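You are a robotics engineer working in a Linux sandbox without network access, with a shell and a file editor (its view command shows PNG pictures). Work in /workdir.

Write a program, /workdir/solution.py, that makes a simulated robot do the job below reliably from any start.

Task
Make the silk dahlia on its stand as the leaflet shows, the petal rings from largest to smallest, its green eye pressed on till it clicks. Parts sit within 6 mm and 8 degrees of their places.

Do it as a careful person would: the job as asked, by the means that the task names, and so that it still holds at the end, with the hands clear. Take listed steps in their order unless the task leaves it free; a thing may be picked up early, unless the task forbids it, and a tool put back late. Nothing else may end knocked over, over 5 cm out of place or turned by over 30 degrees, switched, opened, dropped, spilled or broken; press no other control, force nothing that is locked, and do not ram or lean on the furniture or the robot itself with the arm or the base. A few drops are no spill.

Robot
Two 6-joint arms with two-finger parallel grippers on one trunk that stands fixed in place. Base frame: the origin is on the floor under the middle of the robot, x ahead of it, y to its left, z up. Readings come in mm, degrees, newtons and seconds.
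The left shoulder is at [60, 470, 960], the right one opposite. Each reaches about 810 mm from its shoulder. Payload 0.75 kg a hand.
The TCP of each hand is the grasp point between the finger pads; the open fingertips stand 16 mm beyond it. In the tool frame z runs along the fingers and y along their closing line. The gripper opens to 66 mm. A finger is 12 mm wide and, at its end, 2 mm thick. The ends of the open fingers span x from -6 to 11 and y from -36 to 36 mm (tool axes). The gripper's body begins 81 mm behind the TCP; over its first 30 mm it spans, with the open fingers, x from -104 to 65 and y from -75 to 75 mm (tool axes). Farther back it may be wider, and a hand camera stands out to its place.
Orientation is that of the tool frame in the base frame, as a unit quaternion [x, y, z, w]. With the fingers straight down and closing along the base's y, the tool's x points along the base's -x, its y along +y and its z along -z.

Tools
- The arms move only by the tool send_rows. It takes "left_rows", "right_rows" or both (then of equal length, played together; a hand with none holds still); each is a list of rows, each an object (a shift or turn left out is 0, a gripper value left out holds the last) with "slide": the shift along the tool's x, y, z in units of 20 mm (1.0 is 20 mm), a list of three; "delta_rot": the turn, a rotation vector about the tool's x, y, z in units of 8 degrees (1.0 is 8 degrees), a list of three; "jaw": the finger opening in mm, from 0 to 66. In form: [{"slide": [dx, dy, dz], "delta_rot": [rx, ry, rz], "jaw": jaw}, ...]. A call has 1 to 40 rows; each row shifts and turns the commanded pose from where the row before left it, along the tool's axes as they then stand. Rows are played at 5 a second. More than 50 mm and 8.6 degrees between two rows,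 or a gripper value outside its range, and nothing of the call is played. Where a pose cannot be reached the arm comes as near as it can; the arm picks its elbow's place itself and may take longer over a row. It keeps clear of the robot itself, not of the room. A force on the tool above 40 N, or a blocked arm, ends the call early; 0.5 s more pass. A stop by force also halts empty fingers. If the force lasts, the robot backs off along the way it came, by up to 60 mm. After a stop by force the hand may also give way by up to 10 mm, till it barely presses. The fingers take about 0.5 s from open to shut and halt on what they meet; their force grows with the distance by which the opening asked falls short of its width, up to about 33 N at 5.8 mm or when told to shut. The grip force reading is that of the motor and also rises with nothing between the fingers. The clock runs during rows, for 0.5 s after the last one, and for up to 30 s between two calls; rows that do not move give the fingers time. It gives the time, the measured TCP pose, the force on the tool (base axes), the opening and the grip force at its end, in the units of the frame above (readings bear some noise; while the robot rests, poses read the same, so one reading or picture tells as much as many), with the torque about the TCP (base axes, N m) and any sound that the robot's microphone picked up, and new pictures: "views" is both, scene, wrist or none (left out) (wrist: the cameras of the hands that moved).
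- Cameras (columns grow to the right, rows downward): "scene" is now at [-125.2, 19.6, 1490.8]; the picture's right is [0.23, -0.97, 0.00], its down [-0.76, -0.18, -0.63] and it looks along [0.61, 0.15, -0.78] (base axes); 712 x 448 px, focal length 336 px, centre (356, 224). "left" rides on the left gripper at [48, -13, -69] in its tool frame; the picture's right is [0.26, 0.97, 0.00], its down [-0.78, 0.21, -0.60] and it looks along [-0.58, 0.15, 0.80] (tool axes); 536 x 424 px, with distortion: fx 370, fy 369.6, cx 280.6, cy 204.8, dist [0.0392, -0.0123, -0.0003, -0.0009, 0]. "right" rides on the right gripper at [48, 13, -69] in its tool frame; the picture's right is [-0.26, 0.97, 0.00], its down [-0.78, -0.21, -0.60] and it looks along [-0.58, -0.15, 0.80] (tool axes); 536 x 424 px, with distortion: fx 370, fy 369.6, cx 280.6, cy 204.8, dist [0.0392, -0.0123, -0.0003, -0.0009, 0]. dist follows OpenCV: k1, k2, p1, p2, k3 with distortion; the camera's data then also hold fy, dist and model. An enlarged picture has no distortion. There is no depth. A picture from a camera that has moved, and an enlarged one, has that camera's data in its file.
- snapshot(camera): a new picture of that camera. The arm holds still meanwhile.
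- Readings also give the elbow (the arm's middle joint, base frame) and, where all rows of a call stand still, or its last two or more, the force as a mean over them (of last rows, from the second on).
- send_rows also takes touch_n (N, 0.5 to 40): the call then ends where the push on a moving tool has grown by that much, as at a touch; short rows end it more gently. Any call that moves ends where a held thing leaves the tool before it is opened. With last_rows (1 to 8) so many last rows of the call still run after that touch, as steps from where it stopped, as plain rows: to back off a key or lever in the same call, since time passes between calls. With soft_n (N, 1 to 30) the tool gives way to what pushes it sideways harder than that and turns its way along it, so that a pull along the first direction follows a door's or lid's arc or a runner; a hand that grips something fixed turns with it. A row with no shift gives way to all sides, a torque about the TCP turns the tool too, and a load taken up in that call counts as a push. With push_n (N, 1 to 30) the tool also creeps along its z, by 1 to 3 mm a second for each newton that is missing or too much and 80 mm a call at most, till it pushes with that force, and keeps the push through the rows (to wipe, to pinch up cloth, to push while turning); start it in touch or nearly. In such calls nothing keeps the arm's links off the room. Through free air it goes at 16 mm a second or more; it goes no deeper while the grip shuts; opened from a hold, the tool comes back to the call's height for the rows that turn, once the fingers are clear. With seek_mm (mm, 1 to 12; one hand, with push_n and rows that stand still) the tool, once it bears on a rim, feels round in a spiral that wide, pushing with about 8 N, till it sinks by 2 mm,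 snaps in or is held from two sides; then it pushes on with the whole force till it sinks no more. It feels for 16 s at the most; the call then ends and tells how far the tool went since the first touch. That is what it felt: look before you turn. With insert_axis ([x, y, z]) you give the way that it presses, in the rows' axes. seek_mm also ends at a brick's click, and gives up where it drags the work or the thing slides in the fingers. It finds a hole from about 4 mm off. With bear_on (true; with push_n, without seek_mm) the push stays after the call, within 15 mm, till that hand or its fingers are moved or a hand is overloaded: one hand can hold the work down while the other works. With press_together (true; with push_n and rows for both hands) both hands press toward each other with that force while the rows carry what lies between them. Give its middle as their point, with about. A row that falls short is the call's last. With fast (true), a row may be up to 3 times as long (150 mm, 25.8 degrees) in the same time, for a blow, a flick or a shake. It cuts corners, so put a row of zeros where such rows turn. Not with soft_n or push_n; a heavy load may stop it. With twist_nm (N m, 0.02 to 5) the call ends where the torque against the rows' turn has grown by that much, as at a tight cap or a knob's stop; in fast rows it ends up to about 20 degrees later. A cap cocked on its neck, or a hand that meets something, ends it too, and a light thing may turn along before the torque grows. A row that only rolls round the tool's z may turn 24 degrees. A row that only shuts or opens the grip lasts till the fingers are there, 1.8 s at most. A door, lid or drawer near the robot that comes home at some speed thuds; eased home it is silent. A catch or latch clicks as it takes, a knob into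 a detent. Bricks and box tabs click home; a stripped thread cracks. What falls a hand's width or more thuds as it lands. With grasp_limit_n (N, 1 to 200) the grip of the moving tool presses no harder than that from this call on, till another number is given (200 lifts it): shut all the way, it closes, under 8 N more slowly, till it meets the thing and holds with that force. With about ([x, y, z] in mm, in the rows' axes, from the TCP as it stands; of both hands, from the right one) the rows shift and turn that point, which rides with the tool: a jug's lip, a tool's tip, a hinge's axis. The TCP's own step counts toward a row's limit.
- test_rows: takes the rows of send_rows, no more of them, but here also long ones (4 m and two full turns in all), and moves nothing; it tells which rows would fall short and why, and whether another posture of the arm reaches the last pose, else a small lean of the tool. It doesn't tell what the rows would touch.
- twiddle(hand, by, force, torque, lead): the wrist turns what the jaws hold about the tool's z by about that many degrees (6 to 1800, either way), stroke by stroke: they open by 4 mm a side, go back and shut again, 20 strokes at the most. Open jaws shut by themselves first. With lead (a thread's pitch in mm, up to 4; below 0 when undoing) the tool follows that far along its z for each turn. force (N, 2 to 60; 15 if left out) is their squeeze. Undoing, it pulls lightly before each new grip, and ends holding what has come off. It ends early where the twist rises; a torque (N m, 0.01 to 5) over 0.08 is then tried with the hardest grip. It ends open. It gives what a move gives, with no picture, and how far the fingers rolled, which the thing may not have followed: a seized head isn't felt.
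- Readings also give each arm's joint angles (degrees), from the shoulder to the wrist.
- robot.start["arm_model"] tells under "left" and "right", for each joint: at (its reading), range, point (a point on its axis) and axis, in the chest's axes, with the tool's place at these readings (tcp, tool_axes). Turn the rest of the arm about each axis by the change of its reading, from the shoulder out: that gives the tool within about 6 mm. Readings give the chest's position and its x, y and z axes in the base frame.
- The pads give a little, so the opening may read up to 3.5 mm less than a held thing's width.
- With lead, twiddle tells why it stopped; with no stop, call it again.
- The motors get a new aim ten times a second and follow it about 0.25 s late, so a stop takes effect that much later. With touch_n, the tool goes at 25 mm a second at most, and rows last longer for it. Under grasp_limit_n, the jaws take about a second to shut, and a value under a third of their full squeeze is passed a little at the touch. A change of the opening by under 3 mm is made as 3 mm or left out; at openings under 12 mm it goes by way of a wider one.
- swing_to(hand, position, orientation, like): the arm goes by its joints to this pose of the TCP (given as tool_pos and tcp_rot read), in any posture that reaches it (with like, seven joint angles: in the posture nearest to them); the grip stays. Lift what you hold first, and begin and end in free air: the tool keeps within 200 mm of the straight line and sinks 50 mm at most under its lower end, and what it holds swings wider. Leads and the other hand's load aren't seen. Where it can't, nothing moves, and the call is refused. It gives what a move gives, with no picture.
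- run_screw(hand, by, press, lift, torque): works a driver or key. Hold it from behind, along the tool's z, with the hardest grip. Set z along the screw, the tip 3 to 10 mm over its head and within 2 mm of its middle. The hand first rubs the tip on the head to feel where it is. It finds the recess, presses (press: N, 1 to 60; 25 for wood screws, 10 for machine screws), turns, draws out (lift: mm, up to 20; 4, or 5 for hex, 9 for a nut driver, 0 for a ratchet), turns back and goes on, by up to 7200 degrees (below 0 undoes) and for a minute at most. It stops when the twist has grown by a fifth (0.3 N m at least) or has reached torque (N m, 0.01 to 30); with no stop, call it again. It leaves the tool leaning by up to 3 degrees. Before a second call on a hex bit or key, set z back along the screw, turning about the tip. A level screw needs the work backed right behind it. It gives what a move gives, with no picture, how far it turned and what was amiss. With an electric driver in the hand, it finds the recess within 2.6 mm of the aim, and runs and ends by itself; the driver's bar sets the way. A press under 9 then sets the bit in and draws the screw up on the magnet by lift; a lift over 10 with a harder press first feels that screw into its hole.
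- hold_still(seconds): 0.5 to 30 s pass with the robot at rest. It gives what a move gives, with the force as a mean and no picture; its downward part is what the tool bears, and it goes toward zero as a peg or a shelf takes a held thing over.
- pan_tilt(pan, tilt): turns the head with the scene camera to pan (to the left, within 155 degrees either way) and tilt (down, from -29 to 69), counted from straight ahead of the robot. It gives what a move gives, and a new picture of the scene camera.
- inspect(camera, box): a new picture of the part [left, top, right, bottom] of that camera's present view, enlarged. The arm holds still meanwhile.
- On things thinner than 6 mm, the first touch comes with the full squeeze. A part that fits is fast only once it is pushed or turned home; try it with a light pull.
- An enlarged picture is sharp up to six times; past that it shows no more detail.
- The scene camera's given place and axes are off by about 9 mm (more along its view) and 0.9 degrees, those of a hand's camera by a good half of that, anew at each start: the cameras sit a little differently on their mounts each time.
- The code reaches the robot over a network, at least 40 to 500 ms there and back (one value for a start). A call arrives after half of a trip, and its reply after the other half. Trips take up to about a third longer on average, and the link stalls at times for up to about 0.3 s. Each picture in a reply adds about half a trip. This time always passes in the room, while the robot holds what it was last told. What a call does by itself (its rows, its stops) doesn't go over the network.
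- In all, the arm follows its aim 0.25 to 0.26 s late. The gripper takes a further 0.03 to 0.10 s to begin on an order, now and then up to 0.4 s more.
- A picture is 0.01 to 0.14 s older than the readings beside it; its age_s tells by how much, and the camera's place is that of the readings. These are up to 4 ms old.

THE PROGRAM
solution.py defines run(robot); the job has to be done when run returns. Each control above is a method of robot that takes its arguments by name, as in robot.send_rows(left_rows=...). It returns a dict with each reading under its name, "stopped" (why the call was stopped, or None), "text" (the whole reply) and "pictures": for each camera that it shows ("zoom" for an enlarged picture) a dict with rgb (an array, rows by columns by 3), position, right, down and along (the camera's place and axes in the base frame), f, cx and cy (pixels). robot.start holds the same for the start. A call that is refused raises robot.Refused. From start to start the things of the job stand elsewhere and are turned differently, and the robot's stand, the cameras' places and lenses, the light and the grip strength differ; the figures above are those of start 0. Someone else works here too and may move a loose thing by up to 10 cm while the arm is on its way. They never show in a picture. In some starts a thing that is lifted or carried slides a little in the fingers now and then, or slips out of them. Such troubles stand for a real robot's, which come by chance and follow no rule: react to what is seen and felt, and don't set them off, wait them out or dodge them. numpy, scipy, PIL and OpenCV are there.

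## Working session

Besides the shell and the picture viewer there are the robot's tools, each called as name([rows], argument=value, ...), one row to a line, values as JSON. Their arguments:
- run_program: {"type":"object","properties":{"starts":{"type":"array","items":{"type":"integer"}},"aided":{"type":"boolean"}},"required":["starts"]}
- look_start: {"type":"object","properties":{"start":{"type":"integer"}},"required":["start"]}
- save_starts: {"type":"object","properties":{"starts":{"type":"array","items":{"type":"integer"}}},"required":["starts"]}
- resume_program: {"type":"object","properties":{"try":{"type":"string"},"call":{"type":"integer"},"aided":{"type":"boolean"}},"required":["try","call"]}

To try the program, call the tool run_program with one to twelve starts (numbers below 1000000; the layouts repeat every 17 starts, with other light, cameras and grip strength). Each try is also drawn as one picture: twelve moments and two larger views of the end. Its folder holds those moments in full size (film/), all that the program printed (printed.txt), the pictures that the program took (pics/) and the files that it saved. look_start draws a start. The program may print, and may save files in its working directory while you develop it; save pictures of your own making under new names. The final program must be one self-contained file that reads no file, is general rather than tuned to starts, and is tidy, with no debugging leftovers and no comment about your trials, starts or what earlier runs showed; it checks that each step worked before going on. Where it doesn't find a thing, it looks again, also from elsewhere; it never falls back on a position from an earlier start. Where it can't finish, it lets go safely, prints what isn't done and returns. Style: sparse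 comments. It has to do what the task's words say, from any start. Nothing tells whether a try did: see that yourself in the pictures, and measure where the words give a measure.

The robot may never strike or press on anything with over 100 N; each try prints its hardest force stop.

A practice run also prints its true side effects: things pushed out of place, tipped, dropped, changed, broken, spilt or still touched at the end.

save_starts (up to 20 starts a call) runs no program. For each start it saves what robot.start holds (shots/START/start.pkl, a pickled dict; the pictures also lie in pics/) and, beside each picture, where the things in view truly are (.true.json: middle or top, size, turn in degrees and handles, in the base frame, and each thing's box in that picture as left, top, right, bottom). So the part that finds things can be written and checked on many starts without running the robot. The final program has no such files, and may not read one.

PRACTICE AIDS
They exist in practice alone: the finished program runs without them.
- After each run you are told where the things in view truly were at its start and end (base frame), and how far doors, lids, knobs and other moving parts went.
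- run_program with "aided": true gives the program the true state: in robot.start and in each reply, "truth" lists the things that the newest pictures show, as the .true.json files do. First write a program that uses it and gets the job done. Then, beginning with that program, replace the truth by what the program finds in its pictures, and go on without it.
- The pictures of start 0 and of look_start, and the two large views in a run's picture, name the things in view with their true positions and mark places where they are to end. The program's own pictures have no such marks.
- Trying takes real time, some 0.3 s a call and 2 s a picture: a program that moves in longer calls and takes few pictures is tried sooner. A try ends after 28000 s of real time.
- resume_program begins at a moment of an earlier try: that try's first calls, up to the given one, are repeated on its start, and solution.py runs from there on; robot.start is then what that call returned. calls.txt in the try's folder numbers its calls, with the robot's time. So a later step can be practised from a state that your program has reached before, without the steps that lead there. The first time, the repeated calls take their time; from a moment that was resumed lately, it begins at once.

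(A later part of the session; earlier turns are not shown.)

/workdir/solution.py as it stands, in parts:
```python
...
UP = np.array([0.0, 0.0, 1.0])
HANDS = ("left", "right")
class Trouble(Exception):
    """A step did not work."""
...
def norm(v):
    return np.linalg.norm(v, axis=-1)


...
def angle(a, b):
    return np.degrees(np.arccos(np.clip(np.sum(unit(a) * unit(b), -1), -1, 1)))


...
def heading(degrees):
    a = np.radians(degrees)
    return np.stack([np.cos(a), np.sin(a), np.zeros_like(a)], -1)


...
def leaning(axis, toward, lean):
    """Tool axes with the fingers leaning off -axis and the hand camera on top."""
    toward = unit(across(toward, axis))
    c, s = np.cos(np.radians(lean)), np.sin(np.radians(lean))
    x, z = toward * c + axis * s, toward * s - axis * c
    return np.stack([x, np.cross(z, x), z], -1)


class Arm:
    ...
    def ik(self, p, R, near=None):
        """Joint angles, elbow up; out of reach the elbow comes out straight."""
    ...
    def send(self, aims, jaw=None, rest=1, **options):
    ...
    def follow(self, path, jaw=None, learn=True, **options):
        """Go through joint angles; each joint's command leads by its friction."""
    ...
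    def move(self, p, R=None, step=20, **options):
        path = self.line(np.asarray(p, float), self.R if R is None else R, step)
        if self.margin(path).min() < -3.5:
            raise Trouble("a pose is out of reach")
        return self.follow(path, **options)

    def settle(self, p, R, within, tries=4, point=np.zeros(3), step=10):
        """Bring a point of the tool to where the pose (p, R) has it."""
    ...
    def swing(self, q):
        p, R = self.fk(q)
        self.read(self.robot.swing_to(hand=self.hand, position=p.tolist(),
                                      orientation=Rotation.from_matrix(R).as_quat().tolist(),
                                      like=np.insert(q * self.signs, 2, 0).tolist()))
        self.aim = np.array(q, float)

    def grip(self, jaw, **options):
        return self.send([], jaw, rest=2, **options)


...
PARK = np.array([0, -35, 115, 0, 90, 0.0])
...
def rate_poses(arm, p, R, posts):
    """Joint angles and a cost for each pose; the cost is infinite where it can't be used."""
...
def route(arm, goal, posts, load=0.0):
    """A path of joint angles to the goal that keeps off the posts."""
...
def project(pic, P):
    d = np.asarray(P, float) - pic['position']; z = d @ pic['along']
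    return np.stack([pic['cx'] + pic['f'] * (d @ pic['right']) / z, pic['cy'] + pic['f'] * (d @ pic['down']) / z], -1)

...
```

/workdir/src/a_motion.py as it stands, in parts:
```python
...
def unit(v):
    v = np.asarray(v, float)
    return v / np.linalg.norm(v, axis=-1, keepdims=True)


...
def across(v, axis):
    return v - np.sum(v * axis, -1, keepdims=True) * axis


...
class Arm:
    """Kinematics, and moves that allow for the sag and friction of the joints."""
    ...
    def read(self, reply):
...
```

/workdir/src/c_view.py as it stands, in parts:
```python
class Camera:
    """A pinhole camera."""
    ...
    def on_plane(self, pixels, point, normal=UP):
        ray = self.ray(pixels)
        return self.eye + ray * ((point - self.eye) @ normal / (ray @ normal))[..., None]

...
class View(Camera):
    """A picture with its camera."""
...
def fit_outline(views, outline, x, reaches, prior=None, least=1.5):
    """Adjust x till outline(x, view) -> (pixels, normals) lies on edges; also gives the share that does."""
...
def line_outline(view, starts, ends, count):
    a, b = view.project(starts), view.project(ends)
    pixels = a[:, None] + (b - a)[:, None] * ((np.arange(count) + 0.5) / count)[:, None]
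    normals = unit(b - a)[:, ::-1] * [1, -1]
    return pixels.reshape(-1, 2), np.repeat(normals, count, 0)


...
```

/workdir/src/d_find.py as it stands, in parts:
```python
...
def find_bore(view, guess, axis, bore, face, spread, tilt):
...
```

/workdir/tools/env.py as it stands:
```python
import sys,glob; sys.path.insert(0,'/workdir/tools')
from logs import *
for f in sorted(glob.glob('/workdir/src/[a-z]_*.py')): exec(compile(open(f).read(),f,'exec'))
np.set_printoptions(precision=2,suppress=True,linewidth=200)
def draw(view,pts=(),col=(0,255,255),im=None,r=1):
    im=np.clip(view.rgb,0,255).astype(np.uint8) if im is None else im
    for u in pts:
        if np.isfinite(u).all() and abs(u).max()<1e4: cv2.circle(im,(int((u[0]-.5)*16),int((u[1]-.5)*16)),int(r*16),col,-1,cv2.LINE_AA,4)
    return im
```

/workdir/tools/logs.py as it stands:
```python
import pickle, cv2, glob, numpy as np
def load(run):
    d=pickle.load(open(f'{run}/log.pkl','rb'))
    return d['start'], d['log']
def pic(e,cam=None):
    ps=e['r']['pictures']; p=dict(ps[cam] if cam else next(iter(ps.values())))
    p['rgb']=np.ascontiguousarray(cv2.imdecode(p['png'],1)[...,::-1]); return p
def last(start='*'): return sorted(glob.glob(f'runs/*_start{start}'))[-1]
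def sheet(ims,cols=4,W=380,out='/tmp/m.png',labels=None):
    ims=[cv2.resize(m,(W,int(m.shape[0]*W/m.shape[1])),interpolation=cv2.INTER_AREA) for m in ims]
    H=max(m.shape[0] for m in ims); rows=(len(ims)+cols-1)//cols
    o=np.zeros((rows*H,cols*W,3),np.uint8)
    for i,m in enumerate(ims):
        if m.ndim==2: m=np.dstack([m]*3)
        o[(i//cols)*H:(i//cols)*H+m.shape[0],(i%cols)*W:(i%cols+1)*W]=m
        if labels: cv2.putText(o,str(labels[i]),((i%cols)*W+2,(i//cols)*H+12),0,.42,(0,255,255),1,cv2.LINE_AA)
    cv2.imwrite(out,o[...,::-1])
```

```bash
cd /workdir && cat > src/e_hand.py <<'E'


def finger_corners(width, side):
    """One fingertip in tool axes: its end, and a section 18 mm farther back."""
    y = width / 2 + 0.05
    corners = [(5, y, 16), (-5, y, 16), (-5, y + 1.6, 16), (5, y + 1.6, 16),
               (7.9, y + 2.05, -2), (-11.9, y + 2.05, -2), (-11.9, y + 10.85, -2), (7.9, y + 10.85, -2)]
    return np.array(corners) * [1, side, 1]


class Hand(Arm):
    """An arm with its camera."""

    def __init__(self, robot, hand):
        super().__init__(robot, hand)
        first = View(robot.start["pictures"][hand])
        self.mount = np.array([47.8, -12.64 * self.side, -69.45])
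        self.bias = first.eye - self.p - self.R @ self.mount
        self.lens = first.axes @ self.R, first.f, first.middle, first.size
        self.shift = np.zeros(3)

    def camera(self):
        return Camera(self.p + self.R @ (self.mount + self.shift), self.lens[0] @ self.R.T, *self.lens[1:])

    def look(self, points, border=0.0):
        box = self.camera().box(points, border)
        view = View(self.robot.inspect(camera=self.hand, box=box)["pictures"]["zoom"])
        view.eye += self.R @ self.shift - self.bias
        view.p, view.R = self.p, self.R
        return view

    def calibrate(self):
        """Find where the camera truly sits, from the fingertips in its pictures."""
        views = []
        for jaw, border in ((60, 14), (16, 12)):
            self.send([], jaw, rest=4)
            view = self.look(self.p + np.vstack([finger_corners(jaw, s)[:4] for s in (-1, 1)]) @ self.R.T, border)
            view.corners = [view.p + finger_corners(jaw, s) @ view.R.T for s in (-1, 1)]
            views.append(view)

        def outline(x, view):
            return line_outline(view, view.lines[:, 0] - view.R @ x, view.lines[:, 1] - view.R @ x, 12)

        x = np.zeros(3)
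        for reach in (50, 35, 20, 12, 6, 3, 2):
            for view in views:
                hulls = [cv2.convexHull(view.project(c - view.R @ x).astype(np.float32), returnPoints=False).ravel()
                         for c in view.corners]
                view.lines = np.array([c[[a, b]] for c, hull in zip(view.corners, hulls)
                                       for a, b in zip(hull, np.roll(hull, -1)) if min(a, b) < 4])
            x, share = fit_outline(views, outline, x, [reach])
        return self.shift + x, share
E
cat > /tmp/exp.py <<'E'


def posts_of(T):
    posts = []
    for t in T:
        if 'stem' in t['name']: posts.append((*t['centre'][:2], 14, 930))
        if 'stand' in t['name']: posts.append((*t['centre'][:2], 52, 780))
        if 'leaflet' in t['name']:
            for k in range(-3, 4): posts.append((*(np.array(t['centre']) + heading(t['yaw']) * 60 * k)[:2], 75, 1005))
    return posts

def setup(robot):
    hands = {h: Hand(robot, h) for h in HANDS}
    for h, a in hands.items():
        a.swing(PARK + [0, 0, 0, 0, -15, 0])
        a.shift, share = a.calibrate()
        print(h, a.shift, share, a.bias)
    T = robot.pan_tilt(pan=0, tilt=50)['truth']
    return hands, T, posts_of(T)

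def pick_pose(a, c, axis, lean, G, posts):
    az = np.arange(0, 360, 5.)
    R = np.array([leaning(axis, heading(z), lean) for z in az])
    q, cost = rate_poses(a, c - R @ G, R, posts)
    cost = cost + rate_poses(a, c - R @ G + axis * 50, R, posts)[1] + norm(q - a.q) / 100
    i = np.argmin(cost)
    if not np.isfinite(cost[i]): raise Trouble('no pose')
    return R[i], heading(az[i])

def run(robot):
    hands, T, posts = setup(robot)
    G = np.array([-2.5, 0, 16])
    for t in T:
        n = t['name']
        if not any(k in n for k in ('ring', 'calyx', 'collar', 'crown')): continue
        c = np.array(t['centre']); c[2] = 758
        a = hands['left' if c[1] > 100 else 'right']
        face = 9.1 if 'crown' in n else 6.4 if 'collar' in n else 6.8
        print('==', n, t['size'], t['tilt'], t['centre'])
        robot.tag = (n, t['size'][0])
        try: R, tw = pick_pose(a, c, UP, 35, G, posts)
        except Trouble: print('no pose'); continue
        a.follow(route(a, a.ik(c - R @ G + UP * 50, R), posts), jaw=26 if 'crown' not in n else 40, rest=2)
        P, m = find_bore(a.look(c, 35), c, UP, 3.2, face, 30, 30); c, ax = P[0]
        a.move(c - R @ G + UP * 18, R, rest=2)
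        P, m = find_bore(a.look(c, 8), c, UP, 3.2, face, 8, 30); c2, ax = P[0]
        print('seen', c, c2 - c, m, angle(ax, UP)); c = c2
        a.settle(c - R @ G + UP * 4, R, 0.5, point=G)
        a.grip(20 if 'crown' not in n else 36)
        P, m = find_bore(a.look(c, 8), c, UP, 3.2, face, 8, 15); c2, ax = P[0]
        print('seen', c2 - c, m, angle(ax, UP), 'F', a.force); c = c2
        for d in (2, 4, 6):
            st = a.move(c - a.R @ G - UP * d, step=2, rest=2)
            P, m = find_bore(a.look(c, 14), c, UP, 3.2, face, 8, 15); c2, ax = P[0]
            print('  depth', d, a.p + a.R @ G - c, 'hub moved', c2 - c, round(m, 2), 'tilt %.1f' % angle(ax, UP), 'F', a.force, st)
        a.grip(0, grasp_limit_n=12)
        print('  width', a.width, a.reply[a.hand + '_grasp_force'])
        def inhand():
            g = a.p + a.R @ G + UP * 4
            P, m = find_bore(a.look(g, 14), g, UP, 3.2, face, 8, 30)
            c2, ax = min(P, key=lambda p: abs(p[1] @ a.R[:, 1]))
            ax = a.R.T @ ax
            print('  in hand', a.R.T @ (c2 - a.p), 'lean %.1f side %.1f' % (np.degrees(np.arctan2(ax[0], -ax[2])), np.degrees(ax[1])), round(m, 2), a.width)
        inhand()
        p0 = a.p
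        a.move(p0 + UP * 60, rest=2); inhand()
        robot.snapshot(camera=a.hand)
        a.move(p0 + UP * 2, step=10, rest=2); inhand()
        a.grip(22 if 'crown' not in n else 38)
        a.move(p0 + UP * 50)
    for a in hands.values(): a.follow(route(a, PARK, posts))
E
cat > build.sh <<'E'
#!/bin/bash
# dev build: build.sh [run part]
cd /workdir; cat src/[a-y]_*.py "$@" src/dev.py > solution.py; python3 -m py_compile solution.py
E
chmod +x build.sh; ./build.sh /tmp/exp.py
```

```text
(no output)
```

run_program(starts=[0], aided=true)

```text
start 0: the program ran to its end; ended at 319 s after 236 calls; force stops 0; side effects: none; picture: runs/014_start0/film.png
truly, at the start (base frame, mm): flower stand middle [484.0, -75.0, 760.0], turned 155.0 degrees; dahlia stem middle [652.0, -358.0, 837.0], turned -90.0 degrees; dahlia leaf collar middle [613.0, -240.0, 757.0], turned -90.0 degrees; dahlia leaf collar middle [710.0, -249.0, 757.0], turned 178.0 degrees; dahlia calyx middle [520.0, -244.0, 754.0], turned -176.0 degrees; petal ring middle [636.0, 403.0, 751.0], turned 94.0 degrees; petal ring middle [502.0, 157.0, 757.0], turned 125.0 degrees; petal ring middle [457.0, 392.0, 760.0], turned 159.0 degrees; petal ring middle [661.0, 165.0, 761.0], turned 29.0 degrees; petal ring middle [436.0, -332.0, 762.0], turned -141.0 degrees; petal ring middle [714.0, -317.0, 760.0], turned 15.0 degrees; stamen crown middle [552.0, -406.0, 752.0], turned 108.0 degrees; flower eye middle [502.0, -316.0, 755.0], turned -178.0 degrees; dahlia trimmings board middle [565.0, -280.0, 757.0], turned -90.0 degrees; dahlia parts board middle [567.0, 278.0, 747.0], turned -93.0 degrees
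truly, at the end (base frame, mm): flower stand middle [484.0, -75.0, 760.0], turned 155.0 degrees; dahlia stem middle [653.0, -358.0, 837.0], turned -90.0 degrees; dahlia leaf collar middle [613.0, -239.0, 757.0], turned -90.0 degrees; dahlia leaf collar middle [709.0, -250.0, 757.0], turned 178.0 degrees; dahlia calyx middle [521.0, -244.0, 754.0], turned 180.0 degrees; petal ring middle [639.0, 403.0, 751.0], turned 91.0 degrees; petal ring middle [505.0, 151.0, 754.0], turned 115.0 degrees; petal ring middle [462.0, 391.0, 760.0], turned 157.0 degrees; petal ring middle [660.0, 161.0, 761.0], turned 26.0 degrees; petal ring middle [438.0, -335.0, 762.0], turned -138.0 degrees; petal ring middle [714.0, -317.0, 760.0], turned 15.0 degrees; stamen crown middle [558.0, -410.0, 750.0], turned 105.0 degrees; flower eye middle [502.0, -316.0, 755.0], turned -178.0 degrees
9  3.5 11.2] None
  depth 6 [1.04 0.32 0.35] hub moved [ 2.54 -1.07  0.25] 0.99 tilt 1.8 F [-10.3   2.3  17.9] None
  width 12.9 9.8
  in hand [-3.62  0.77 15.19] lean 33.0 side 0.6 0.7 12.9
  in hand [-3.87  0.79 14.73] lean 32.7 side -0.0 0.74 12.9
  in hand [-3.71  0.7  15.11] lean 32.8 side 0.5 0.72 12.8
== petal ring [82.0, 78.0, 26.0] 0 [661.0, 165.0, 761.0]
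seen [658.68 172.23 744.65] [ 1.64 -0.97  2.89] 1.0 1.9503472564397226
seen [0.05 0.46 1.13] 1.0 0.6692860179948331 F [-6.3  3.9  1.6]
  depth 2 [ 1.23 -0.15  1.39] hub moved [ 0.02 -0.19 -0.13] 1.0 tilt 2.0 F [-6.9  4.4  4.6] None
  depth 4 [ 2.51 -0.34  0.68] hub moved [ 0.85 -0.35 -0.04] 1.0 tilt 3.0 F [0.4 0.4 9.6] None
  depth 6 [ 3.18 -1.07  0.58] hub moved [ 1.62 -0.71  0.06] 1.0 tilt 3.7 F [ 0.9  0.  11.7] None
  width 13.3 10.0
  in hand [-4.11  0.93 15.63] lean 34.2 side 0.4 0.87 13.3
  in hand [-4.09  0.78 15.58] lean 34.3 side -0.1 0.86 13.3
  in hand [-4.01  0.77 15.8 ] lean 34.2 side -0.0 0.89 13.3
== petal ring [62.0, 59.0, 28.0] 0 [436.0, -332.0, 762.0]
seen [ 442.28 -328.94  744.59] [-1.86  1.32  6.15] 0.7777777777777778 2.439231799567246
seen [1.58 1.65 1.4 ] 0.6805555555555556 14.079723174334198 F [ 4.6  2.1 -2. ]
  depth 2 [ 1.49 -1.66  1.65] hub moved [ 0.58  0.85 -0.36] 0.65 tilt 17.7 F [-4.6 -3.1 10.4] None
  depth 4 [ 2.47 -1.69  1.01] hub moved [ 0.93  0.89 -0.57] 0.67 tilt 18.0 F [-4.3 -2.5 19. ] None
  depth 6 [ 2.91 -1.53  0.86] hub moved [ 1.49  0.98 -0.68] 0.62 tilt 18.3 F [-3.  -0.7 23.2] None
  width 12.9 10.2
  in hand [-4.21  0.13 15.55] lean 19.9 side -1.0 0.61 12.9
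  in hand [-4.12  0.2  15.42] lean 19.9 side -1.4 0.67 12.9
  in hand [-4.2  -0.24 15.7 ] lean 19.2 side -1.0 0.67 12.9
== petal ring [48.0, 46.0, 24.0] 0 [714.0, -317.0, 760.0]
no pose
== stamen crown [30.0, 28.0, 14.0] 40 [552.0, -406.0, 752.0]
seen [ 556.61 -401.69  744.71] [-1.44  1.21  4.73] 0.8541666666666666 35.87613156450432
seen [-0.01  0.57  0.64] 0.732421875 35.778029271989475 F [-0.4  0.7 -1.7]
  depth 2 [1.88 1.44 0.94] hub moved [ 0.22 -0.33 -0.41] 0.88 tilt 35.7 F [-6.  -2.1  4. ] None
  depth 4 [2.44 1.54 0.5 ] hub moved [ 0.55 -0.21 -0.42] 0.88 tilt 35.5 F [-1.6  2.3 10.1] None
  depth 6 [2.86 1.56 0.36] hub moved [ 0.7  -0.34 -0.74] 0.88 tilt 35.1 F [-2.5  1.4 12.5] None
  width 28.3 9.7
  in hand [-0.02  0.2  19.55] lean -9.3 side 4.0 0.88 28.3
  in hand [ 0.17  0.11 19.31] lean -9.1 side 4.1 0.88 28.2
  in hand [ 0.25 -0.2  19.52] lean 62.2 side 4.4 0.89 28.2
END calls 236 cpu 12
```

```bash
cd /workdir && head -75 runs/014_start0/printed.txt; cat > /tmp/a.py <<'E'
exec(open('tools/env.py').read())
st,L=load(last(0))
ims=[];lab=[];cnt={}
for e in L:
    if e['call']=='inspect' and e['tag']:
        k=cnt[e['tag']]=cnt.get(e['tag'],-1)+1
        if k in (3,5,7): ims.append(pic(e)['rgb']); lab.append((e['tag'],k))
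sheet(ims,6,266,labels=lab)
E
python3 /tmp/a.py
```

```text
left [-4.03 -1.18 -4.99] 0.6302083333333334 [0.72 1.17 1.28]
right [-4.78 -3.43  6.76] 0.5520833333333334 [ 0.19  0.4  -0.32]
== dahlia leaf collar [124.0, 34.0, 18.0] 0 [613.0, -240.0, 757.0]
seen [ 611.83 -231.31  758.42] [-1.1   0.92  3.25] 0.9236111111111112 2.362259372288991
seen [-0.45 -0.18  0.74] 1.0 2.2538286741632483 F [-3.8 -2.8  1.4]
  depth 2 [-0.54  0.23 -2.94] hub moved [-0.09  0.43  0.  ] 1.0 tilt 2.5 F [0.5 0.7 1.5] None
  depth 4 [ 0.99  1.13 -3.33] hub moved [-0.2   0.17 -0.1 ] 1.0 tilt 2.9 F [-5.4 -3.6  2.1] None
  depth 6 [-0.11  0.23 -5.93] hub moved [0.63 2.14 0.48] 0.92 tilt 5.5 F [0.2 0.9 0.9] None
  width 11.8 10.9
  in hand [ 1.09  0.2  10.21] lean 32.7 side -0.2 0.89 11.8
  in hand [ 1.28  0.1  10.26] lean 32.4 side 1.1 0.88 11.8
  in hand [ 0.88 -0.11 10.79] lean 29.9 side 1.5 0.89 11.7
== dahlia leaf collar [124.0, 34.0, 18.0] 0 [710.0, -249.0, 757.0]
seen [ 706.98 -242.54  756.76] [-0.91  0.54  4.53] 0.7638888888888888 2.213868433362482
seen [-0.47  0.83  1.22] 0.9097222222222222 1.9744233020710609 F [ 3.8  1.5 -2.7]
  depth 2 [ 2.19  1.39 -0.07] hub moved [-0.1 -0.2 -0.4] 1.0 tilt 1.8 F [-8.1 -3.7  0.1] None
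  depth 4 [-0.21  0.79 -2.27] hub moved [ 0.17  0.03 -0.28] 1.0 tilt 2.0 F [ 9.4  5.3 -3.1] None
  depth 6 [ 0.25  0.38 -4.14] hub moved [-0.03  0.52 -0.04] 1.0 tilt 2.0 F [-3.7 -1.9  1.2] None
  width 12.3 10.5
  in hand [ 0.84 -0.24 11.26] lean 33.8 side 0.5 0.89 12.3
  in hand [ 1.26  0.   10.78] lean 35.3 side 1.0 0.85 12.3
  in hand [ 0.76  0.03 11.31] lean 33.7 side 0.7 0.88 12.3
== dahlia calyx [48.0, 48.0, 13.0] 0 [520.0, -244.0, 754.0]
seen [ 520.11 -234.71  750.68] [-1.47  0.38  5.35] 0.9583333333333334 3.4594857260736678
seen [-0.16  0.14  0.55] 0.9930555555555556 2.5057330763532377 F [-4.1 -4.2  1.4]
  depth 2 [ 0.44  1.21 -0.85] hub moved [-0.12  0.1  -0.32] 1.0 tilt 2.6 F [0.  0.8 0.5] None
  depth 4 [ 0.84  1.52 -1.71] hub moved [ 0.57  0.88 -0.09] 1.0 tilt 2.5 F [0.2 1.2 3.9] None
  depth 6 [ 1.4   1.9  -2.15] hub moved [0.81 1.17 0.08] 1.0 tilt 3.2 F [-0.4  0.1  6.8] None
  width 13.3 9.2
  in hand [-0.38  0.13 13.2 ] lean 34.7 side 1.1 0.82 13.3
  in hand [-0.62 -0.18 12.88] lean 34.0 side 0.2 0.7 13.3
  in hand [-0.6   0.37 13.36] lean 34.3 side 0.9 0.83 13.3
== petal ring [124.0, 118.0, 12.0] 14 [636.0, 403.0, 751.0]
seen [630.32 406.82 741.49] [3.29 0.41 4.04] 0.7916666666666666 13.534936546149812
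seen [ 0.12 -0.45  0.73] 0.8933738425925927 13.604387565174266 F [-6.1  2.2  1.9]
  depth 2 [4.9  0.48 0.87] hub moved [ 1.17  0.21 -0.13] 0.95 tilt 13.8 F [0.2 0.2 4. ] None
  depth 4 [3.01 1.94 0.52] hub moved [ 1.79  0.41 -0.04] 0.95 tilt 14.0 F [ 7.3 -1.2 -0.4] None
  depth 6 [ 4.4   4.32 -0.49] hub moved [ 1.6   0.27 -0.25] 1.0 tilt 13.7 F [-2.7  2.5  9.1] None
  width 13.2 9.8
  in hand [-5.9   0.53 13.23] lean 49.3 side -2.2 0.72 13.2
  in hand [-5.66  0.72 13.06] lean 49.5 side -1.9 0.72 13.0
  in hand [-5.84  0.85 13.38] lean 49.9 side -2.0 0.75 13.0
== petal ring [110.0, 105.0, 20.0] 23 [502.0, 157.0, 757.0]
seen [498.3  162.53 745.41] [ 2.57 -1.4   3.28] 0.7708333333333334 24.0294116078673
seen [ 1.66 -3.54 -0.22] 0.5694444444444444 21.275673552720864 F [ 0.7 -1.7 -3.2]
  depth 2 [ 0.23 -1.63 -0.03] hub moved [ 0.61 -1.47 -1.36] 0.72 tilt 17.9 F [-4.5  6.2  5.4] None
  depth 4 [ 0.38 -1.73 -0.38] hub moved [ 0.86 -1.45 -1.43] 0.68 tilt 17.7 F [-0.5 -1.7  9.2] None
  depth 6 [ 0.82 -1.94 -0.33] hub moved [ 1.26 -1.8  -1.59] 0.7 tilt 17.4 F [-1.3 -2.3 14.3] None
  width 12.8 10.7
  in hand [-2.73  1.15 17.47] lean 22.8 side 11.9 0.4 12.8
  in hand [-2.92  1.28 16.98] lean 23.2 side 12.1 0.42 12.8
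  in hand [-2.9   1.2  16.95] lean 21.4 side 11.7 0.44 12.8
== petal ring [96.0, 91.0, 24.0] 0 [457.0, 392.0, 760.0]
seen [454.89 390.74 749.27] [2.16 1.12 2.72] 0.9861111111111112 3.2215622040523764
seen [0.79 0.26 0.43] 0.8333333333333334 2.7951123536410436 F [ 0.8 -0.1  0.9]
  depth 2 [-2.21  0.93  0.73] hub moved [ 0.41 -0.34  0.26] 0.99 tilt 1.4 F [-7.7  3.2  6.8] None
  depth 4 [0.   0.56 0.64] hub moved [ 1.62 -0.74  0.23] 0.92 tilt 2.1 F [-9.9  3.5 11.2] None
  depth 6 [1.04 0.32 0.35] hub moved [ 2.54 -1.07  0.25] 0.99 tilt 1.8 F [-10.3   2.3  17.9] None
  width 12.9 9.8
  in hand [-3.62  0.77 15.19] lean 33.0 side 0.6 0.7 12.9
  in hand [-3.87  0.79 14.73] lean 32.7 side -0.0 0.74 12.9
  in hand [-3.71  0.7  15.11] lean 32.8 side 0.5 0.72 12.8
== petal ring [82.0, 78.0, 26.0] 0 [661.0, 165.0, 761.0]
seen [658.68 172.23 744.65] [ 1.64 -0.97  2.89] 1.0 1.9503472564397226
seen [0.05 0.46 1.13] 1.0 0.6692860179948331 F [-6.3  3.9  1.6]
  depth 2 [ 1.23 -0.15  1.39] hub moved [ 0.02 -0.19 -0.13] 1.0 tilt 2.0 F [-6.9  4.4  4.6] None
  depth 4 [ 2.51 -0.34  0.68] hub moved [ 0.85 -0.35 -0.04] 1.0 tilt 3.0 F [0.4 0.4 9.6] None
  depth 6 [ 3.18 -1.07  0.58] hub moved [ 1.62 -0.71  0.06] 1.0 tilt 3.7 F [ 0.9  0.  11.7] None
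  width 13.3 10.0
  in hand [-4.11  0.93 15.63] lean 34.2 side 0.4 0.87 13.3
  in hand [-4.09  0.78 15.58] lean 34.3 side -0.1 0.86 13.3
  in hand [-4.01  0.77 15.8 ] lean 34.2 side -0.0 0.89 13.3
== petal ring [62.0, 59.0, 28.0] 0 [436.0, -332.0, 762.0]
seen [ 442.28 -328.94  744.59] [-1.86  1.32  6.15] 0.7777777777777778 2.439231799567246
seen [1.58 1.65 1.4 ] 0.6805555555555556 14.079723174334198 F [ 4.6  2.1 -2. ]
```

View /tmp/m.png

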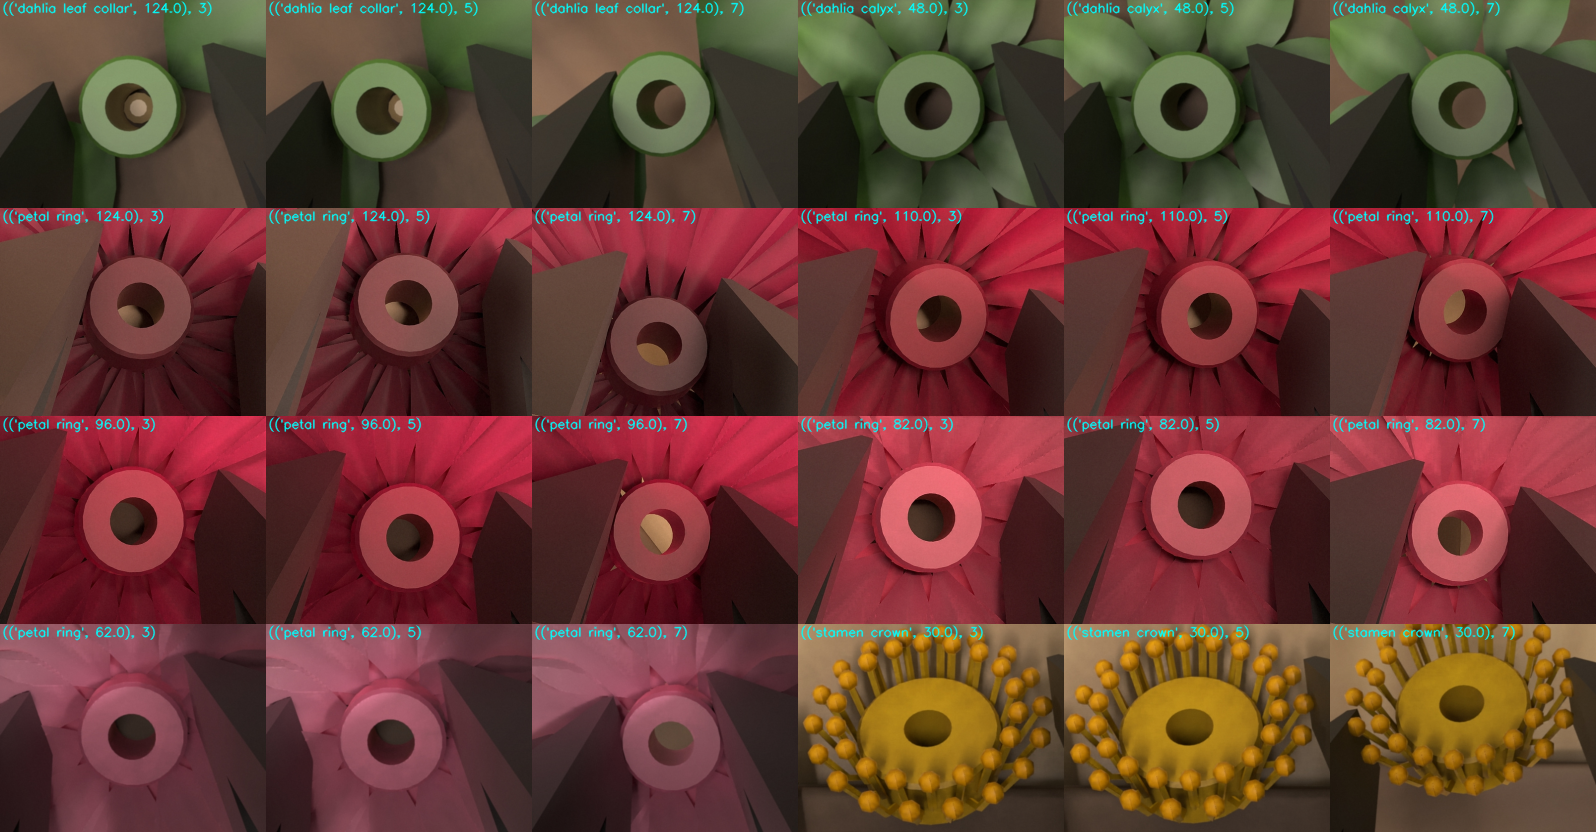

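```bash
cd /workdir && cat > /tmp/a.py <<'E'
exec(open('tools/env.py').read())
import json
class Rb: pass
rb=Rb(); rb.start=pickle.load(open('shots/0/start.pkl','rb'))
a=Arm(rb,'right'); print(a.links,a.shoulder)
G=np.array([-2.5,0,16])
for z in (752,830,935,950):
    row=[]
    for lean in (0,10,15,20,25,30,35,40,45,50,55):
        R=leaning(UP,heading(15),lean); best=0
        for d in range(400,800,2):
            p=np.r_[a.shoulder[0]+d,a.shoulder[1],z]-R@G; q=a.ik(p,R)
            if q[2]>20 and q[1]<66: best=d
        row.append(best)
    print(z,row)
for s in range(17):
    T=json.load(open(glob.glob(f'shots/{s}/pics/*scene*.true.json')[0]))
    T=T['things'] if isinstance(T,dict) else T
    o=[]
    for t in T:
        n=t['name']; c=np.array(t['centre'])
        if 'board' in n or 'leaflet' in n: continue
        dl,dr=norm(c[:2]-[60,470]),norm(c[:2]-[60,-470])
        nm=n.split()[-1][:5] if 'ring' not in n else 'r%d'%t['size'][0]
        if 'stand' in n: o.append('stand L%d R%d |'%(dl,dr))
        else: o.append('%s:%d%s'%(nm,min(dl,dr),'/T%d'%t['tilt'] if t['tilt']>3 else ''))
    print(s,' '.join(o))
E
python3 /tmp/a.py
```

```text
[305.86 299.96 199.72] [  59.9 -470.1  960.1]
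752 [588, 624, 642, 658, 672, 686, 698, 708, 716, 722, 724]
830 [594, 630, 648, 666, 682, 698, 714, 726, 738, 748, 756]
935 [570, 606, 626, 644, 664, 682, 700, 718, 734, 748, 762]
950 [564, 602, 620, 640, 658, 678, 696, 714, 730, 746, 760]
0 stand L690 R579 | stem:602 colla:598 colla:686 calyx:512 r124:579/T14 r110:541/T23 r96:404 r82:673 r62:400 r48:671 crown:496/T40 eye:468
1 stand L596 R560 | stem:513 colla:503 colla:566 calyx:458 r124:524 r110:445 r96:266/T25 r82:581 r62:354 r48:358 crown:464 eye:533/T180
2 stand L620 R648 | stem:509 colla:570/T13 colla:610 calyx:515 r124:489 r110:414/T21 r96:280/T27 r82:552 r62:366 r48:348 crown:340 eye:499
3 stand L625 R653 | stem:504 colla:291 colla:624 calyx:500 r124:471/T16 r110:446 r96:273/T28 r82:552 r62:380 r48:582/T47 crown:521 eye:432
4 stand L551 R639 | stem:504 colla:383 colla:578/T6 calyx:507 r124:446 r110:357 r96:266 r82:456 r62:612 r48:360 crown:479 eye:431
5 stand L614 R552 | stem:502 colla:492 colla:556 calyx:448 r124:530 r110:459 r96:363 r82:577 r62:324/T35 r48:309 crown:405 eye:464
6 stand L634 R575 | stem:504 colla:508 colla:598 calyx:470 r124:577/T9 r110:339 r96:393 r82:449 r62:409/T24 r48:587/T39 crown:536 eye:403
7 stand L546 R632 | stem:565 colla:578 colla:635 calyx:540 r124:601 r110:459 r96:424 r82:304 r62:494/T24 r48:366/T17 crown:453 eye:601
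8 stand L664 R583 | stem:504 colla:508 colla:626 calyx:489 r124:533 r110:470/T21 r96:313 r82:606 r62:412 r48:403/T44 crown:573/T39
9 stand L622 R607 | stem:519 colla:533 colla:591 calyx:499 r124:492 r110:406 r96:309 r82:560 r62:424 r48:560 crown:356 eye:384
10 stand L560 R688 | stem:529 colla:561 colla:614 calyx:441/T17 r124:498 r110:327 r96:282 r82:442 r62:383 r48:365/T50 crown:431 eye:571
11 stand L547 R713 | stem:534 colla:550 colla:639 calyx:501 r124:542 r110:369 r96:383 r82:511 r62:455 r48:395 crown:491 eye:556
12 stand L586 R686 | stem:504 colla:535/T20 colla:593 calyx:666 r124:531 r110:404 r96:328/T28 r82:552 r62:430 r48:340 crown:503 eye:461
13 stand L551 R584 | stem:470 colla:490 colla:604/T49 calyx:227/T15 r124:472 r110:394 r96:318 r82:505 r62:428 r48:338 crown:518 eye:304
14 stand L517 R636 | stem:535 colla:311 colla:621/T4 calyx:577 r124:540 r110:386/T17 r96:275 r82:545 r62:422/T35 r48:387 crown:431/T41 eye:573
15 stand L511 R628 | stem:536 colla:555 colla:612 calyx:530 r124:454 r110:329 r96:247 r82:500/T30 r62:481 r48:360 crown:467 eye:398
16 stand L642 R622 | stem:517 colla:532 colla:602 calyx:500 r124:460 r110:339 r96:293 r82:535 r62:377 r48:335 crown:536/T29 eye:409
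```

```bash
cd /workdir && cat > /tmp/a.py <<'E'
exec(open('tools/env.py').read())
ims=[];lab=[]
for run in ('runs/013_start1','runs/013_start13','runs/013_start4','runs/013_start14'):
  st,L=load(run)
  for e in L:
    t=e['tag']
    if t and isinstance(t[0],dict) and t[3]=='zoom' and e['call']=='inspect':
        n=t[0]['name']
        if 'stem' in n or ('eye' in n and t[1]>0): ims.append(pic(e)['rgb']); lab.append((run[-3:],t[1]))
sheet(ims,5,320,labels=lab)
E
python3 /tmp/a.py
```

```text
(no output)
```

View /tmp/m.png

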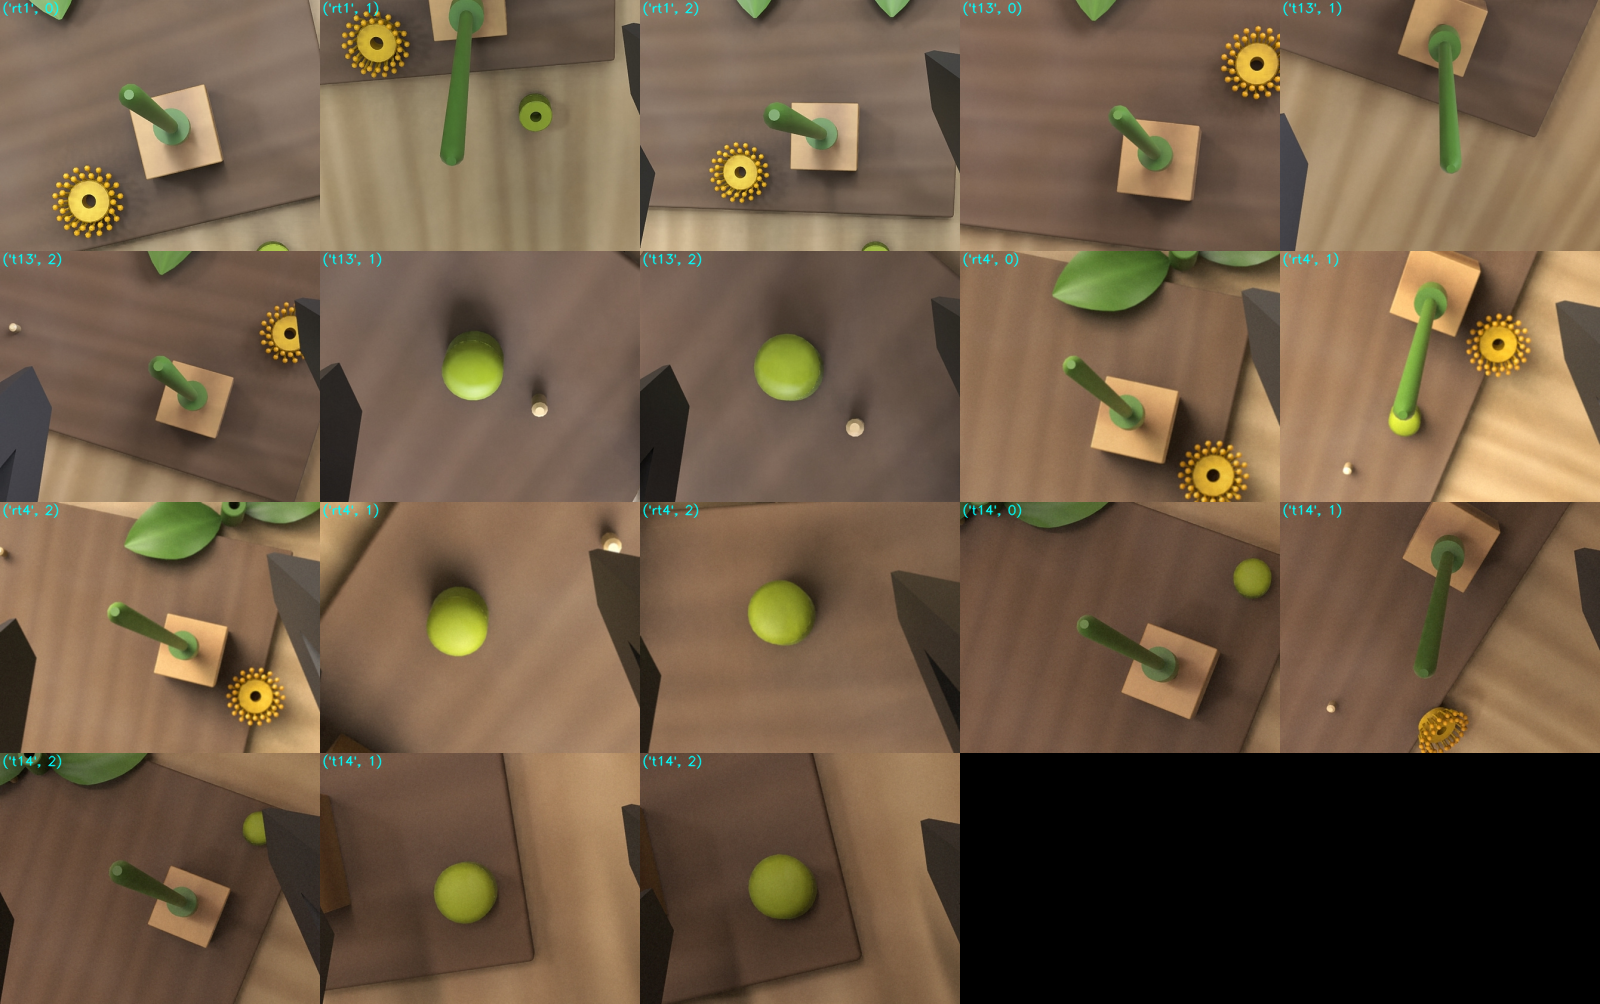

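```bash
cd /workdir && python3 - <<'E'
s=open('/tmp/exp.py').read()
open('/tmp/common.py','w').write(s[:s.index('def run(robot)')])
E
cat > /tmp/exp2.py <<'E'

def blob(view, guess, kind):
    r, g, b = np.moveaxis(view.rgb, 2, 0)
    m = (g > r * 0.95) & (b < 0.55 * g)
    lab, n = ndimage.label(ndimage.binary_opening(m, iterations=3))
    c = np.array(ndimage.center_of_mass(m, lab, range(1, n + 1)))[:, ::-1]
    u = c[np.argmin(norm(c - view.project(guess)))]
    return view.on_plane(u, guess)

def show(robot, a, b, point_tool, R, posts, border):
    M = np.array([400., -10, 930])
    z = unit([0.35, -b.side, -0.35]); x = unit(across(-UP, z)); Rb = np.stack([x, np.cross(z, x), z], 1)
    pb = M - Rb @ (b.mount + b.lens[0][2] * 200)
    b.follow(route(b, b.ik(pb, Rb, b.q), posts), jaw=66)
    a.follow(route(a, a.ik(M - R @ point_tool, R), posts, 60), rest=2)
    b.look(M, border + 10)
    b.look(M, 25)

def run(robot):
    hands, T, posts = setup(robot)
    posts = [p for p in posts if p[2] != 14] + [(*p[:2], 14, 930) for p in posts if p[2] == 14]
    for t in T:
        n = t['name']; size = t['size'][0]
        if not any(k in n for k in ('ring', 'calyx', 'collar', 'crown', 'eye')): continue
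        c = np.array(t['centre']); c[2] = 758
        a = hands['left' if c[1] > 100 else 'right']; b = hands['right' if c[1] > 100 else 'left']
        face = 8.65 if 'crown' in n else 6.0 if 'collar' in n else 6.4
        print('==', n, t['size'], t['tilt'], t['centre'])
        robot.tag = (n, size, 'pick')
        outside = size < 65 and 'calyx' not in n
        lean = 35 if outside else 42
        G = np.array([0 if outside else -2.5, 0, 13 if outside else 16])
        depth = 4 if not outside else {62: -11, 48: -8, 30: -3, 16: 6}[int(size)]
        jaw = 21 if not outside else min(66, size + 12)
        try: R, tw = pick_pose(a, c, UP, lean, G, posts)
        except Trouble: print('no pose'); continue
        a.follow(route(a, a.ik(c - R @ G + UP * 75, R), posts), jaw=jaw, rest=2)
        if 'eye' in n:
            c[2] = 762; c = blob(a.look(c, 35), c, 0)
            a.move(c - R @ G + UP * 20, R, rest=2); c = blob(a.look(c, 20), c, 0)
            c[2] = zboard + 14
        else:
            P, m = find_bore(a.look(c, 35), c, UP, 3.0, face, 30, 30); c, ax = P[0]
            a.look(c); v = a.look(c, 8); P, m = find_bore(v, c, UP, 3.0, face, 8, 30); c1 = P[0][0]; e1 = v.eye
            a.move(c - R @ G + UP * (15 - min(depth, 0)), R, rest=3)
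            v = a.look(c, 8); P, m = find_bore(v, c, UP, 3.0, face, 8, 30); c = P[0][0]
            d = unit(e1 - c1)
            print('seen', c, c - c1, m, 'bore r', 3.0 * ((e1 - v.eye) @ d) / (((e1 - c1) - (v.eye - c)) @ d))
            if 'crown' in n: zboard = c[2] - 6
        a.settle(c - R @ G + UP * (5 - min(depth, 0)), R, 0.6, point=G)
        a.move(c - a.R @ G - UP * depth, step=3, rest=2)
        print('  at', a.p + a.R @ G - c, a.force); a.look(c, 14 if not outside else size / 2 + 5)
        a.grip(0, grasp_limit_n=12)
        def inhand():
            g = a.p + a.R @ G + UP * depth
            if 'eye' in n: a.look(g, 14); print(a.width); return
            P, m = find_bore(a.look(g, 14), g, UP, 3.0, face, 10, 30)
            c2, ax = min(P, key=lambda p: abs(p[1] @ a.R[:, 1]))
            ax = a.R.T @ ax
            print('  in hand', a.R.T @ (c2 - a.p), 'lean %.1f side %.1f' % (np.degrees(np.arctan2(ax[0], -ax[2])), np.degrees(ax[1])), round(m, 2), a.width)
        inhand()
        p0, q0, R = a.p, a.q, a.R
        a.move(p0 + UP * 60, rest=2); inhand(); q1 = a.q
        robot.tag = (n, size, 'show')
        show(robot, a, b, G, leaning(UP, heading(-a.side * 75), lean), posts, size / 2)
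        robot.tag = (n, size, 'back')
        inhand()
        a.follow(route(a, q1, posts, 60))
        a.move(p0 + UP * 2, R, step=10, rest=2); inhand()
        a.grip(jaw)
        a.move(p0 + UP * 50)
        b.follow(route(b, PARK, posts))
    for a in hands.values(): a.follow(route(a, PARK, posts))
E
./build.sh /tmp/common.py /tmp/exp2.py
```

```text
(no output)
```

run_program(starts=[9], aided=true)

```text
start 9: the program ran to its end; ended at 400 s after 210 calls; force stops 0; side effects: dahlia stand is still touched; picture: runs/015_start9/film.png
truly, at the start (base frame, mm): flower stand middle [457.0, -10.0, 760.0], turned 129.0 degrees; dahlia stem middle [558.0, -321.0, 837.0], turned -91.0 degrees; dahlia leaf collar middle [521.0, -202.0, 757.0], turned -91.0 degrees; dahlia leaf collar middle [588.0, -203.0, 757.0], turned -91.0 degrees; dahlia calyx middle [453.0, -161.0, 754.0], turned -91.0 degrees; petal ring middle [547.0, 394.0, 754.0], turned -87.0 degrees; petal ring middle [397.0, 243.0, 758.0], turned -65.0 degrees; petal ring middle [367.0, 434.0, 760.0], turned -52.0 degrees; petal ring middle [580.0, 260.0, 761.0], turned 171.0 degrees; petal ring middle [336.0, -147.0, 762.0], turned 101.0 degrees; petal ring middle [608.0, -351.0, 760.0], turned -51.0 degrees; stamen crown middle [394.0, -346.0, 755.0], turned -153.0 degrees; flower eye middle [361.0, -231.0, 755.0], turned 22.0 degrees; dahlia trimmings board middle [472.0, -241.0, 757.0], turned -91.0 degrees; dahlia parts board middle [468.0, 334.0, 747.0], turned -87.0 degrees
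truly, at the end (base frame, mm): flower stand middle [457.0, -10.0, 760.0], turned 129.0 degrees; dahlia stem middle [558.0, -320.0, 837.0], turned -91.0 degrees; dahlia leaf collar middle [587.0, -203.0, 757.0], turned -93.0 degrees; dahlia calyx middle [453.0, -160.0, 754.0], turned -109.0 degrees; petal ring middle [547.0, 394.0, 754.0], turned -87.0 degrees; petal ring middle [402.0, 238.0, 759.0], turned -76.0 degrees; petal ring middle [367.0, 436.0, 760.0], turned -45.0 degrees; petal ring middle [375.0, 163.0, 765.0], turned 100.0 degrees; petal ring middle [336.0, -147.0, 762.0], turned 101.0 degrees; petal ring middle [608.0, -350.0, 760.0], turned -51.0 degrees; stamen crown middle [394.0, -346.0, 755.0], turned -153.0 degrees; flower eye middle [361.0, -231.0, 755.0], turned 22.0 degrees; dahlia parts board middle [467.0, 335.0, 747.0], turned -87.0 degrees; dahlia leaflet middle [780.0, 40.0, 873.0], turned -80.0 degrees; dahlia trimmings board middle [472.0, -241.0, 757.0], turned -91.0 degrees
.69 -3.49  0.06] 0.8052662037037037 bore r 2.969659145892832
  at [ 0.09 -0.6  -4.96] [-5.   2.6  2.1]
  in hand [ 0.15  0.13 11.53] lean 36.7 side -1.5 0.67 13.3
  in hand [ 0.16 -0.01 11.47] lean 37.4 side -0.1 0.7 13.3
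  in hand [ 1.29 -0.4  10.83] lean 38.4 side 0.3 0.54 13.3
  in hand [ 0.22  0.12 11.23] lean 37.6 side -1.2 0.71 13.3
== petal ring [110.0, 105.0, 20.0] 0 [397.0, 243.0, 758.0]
seen [404.65 240.18 761.7 ] [-2.06 -3.09 -1.01] 0.7916666666666666 bore r 3.0105119104241616
  at [-1.46  2.28 -4.69] [-3.3  1.   2.1]
  in hand [-2.12 -0.    9.81] lean 38.2 side -0.3 0.67 13.3
  in hand [-1.98  0.28  9.53] lean 37.3 side -0.9 0.33 13.3
  in hand [-2.04 -0.15  9.24] lean 38.7 side -0.4 0.68 13.3
  in hand [-2.16  0.24  9.5 ] lean 38.3 side -0.8 0.69 13.1
== petal ring [96.0, 91.0, 24.0] 0 [367.0, 434.0, 760.0]
seen [372.44 437.56 759.85] [-0.14 -4.07 -0.54] 0.5208333333333334 bore r 2.9893803317809766
  at [ 0.29  0.36 -3.91] [-3.1  0.4  2.3]
  in hand [ 0.62  0.07 13.37] lean 39.9 side -2.0 0.29 12.4
  in hand [ 0.96  0.29 12.52] lean 40.8 side -1.6 0.26 12.4
  in hand [ 1.64 -0.42 13.22] lean 40.1 side -1.7 0.33 12.4
  in hand [ 0.42 -0.04 13.29] lean 39.9 side -1.8 0.28 12.4
== petal ring [82.0, 78.0, 26.0] 1 [580.0, 260.0, 761.0]
seen [583.61 251.94 763.96] [-1.43 -3.33 -0.12] 0.9722222222222222 bore r 2.9865321281385198
  at [ 0.23 -0.02 -3.6 ] [-3.8  3.3  1.4]
  in hand [-0.71  0.28 12.09] lean 33.1 side 0.7 0.51 12.8
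  in hand [-0.99  0.15 12.03] lean 32.4 side -0.2 0.48 12.8
  in hand [ 4.94 -2.13 -0.05] lean 43.2 side 5.1 0.13 0.0
  in hand [ 1.82  6.75 11.87] lean 78.1 side 26.7 0.1 0.0
Traceback (most recent call last):
  File "solution.py", line 690, in run
    _run(SPY)
    ~~~~^^^^^
  File "solution.py", line 662, in run
    b.follow(route(b, PARK, posts))
    ~~~~~~~~^^^^^^^^^^^^^^^^^^^^^^^
  File "solution.py", line 173, in follow
    stopped = self.send(steps[1:], jaw, **options)
  File "solution.py", line 152, in send
    self.read(self.robot.send_rows(**{self.hand + "_rows": rows[first:first + 40]}, **options))
              ~~~~~~~~~~~~~~~~~~~~^^^^^^^^^^^^^^^^^^^^^^^^^^^^^^^^^^^^^^^^^^^^^^^^^^^^^^^^^^^^
  File "solution.py", line 675, in call
    r = f(**k)
Refused: row 1 steps farther than a row can; nothing moved

END calls 210 cpu 10
```

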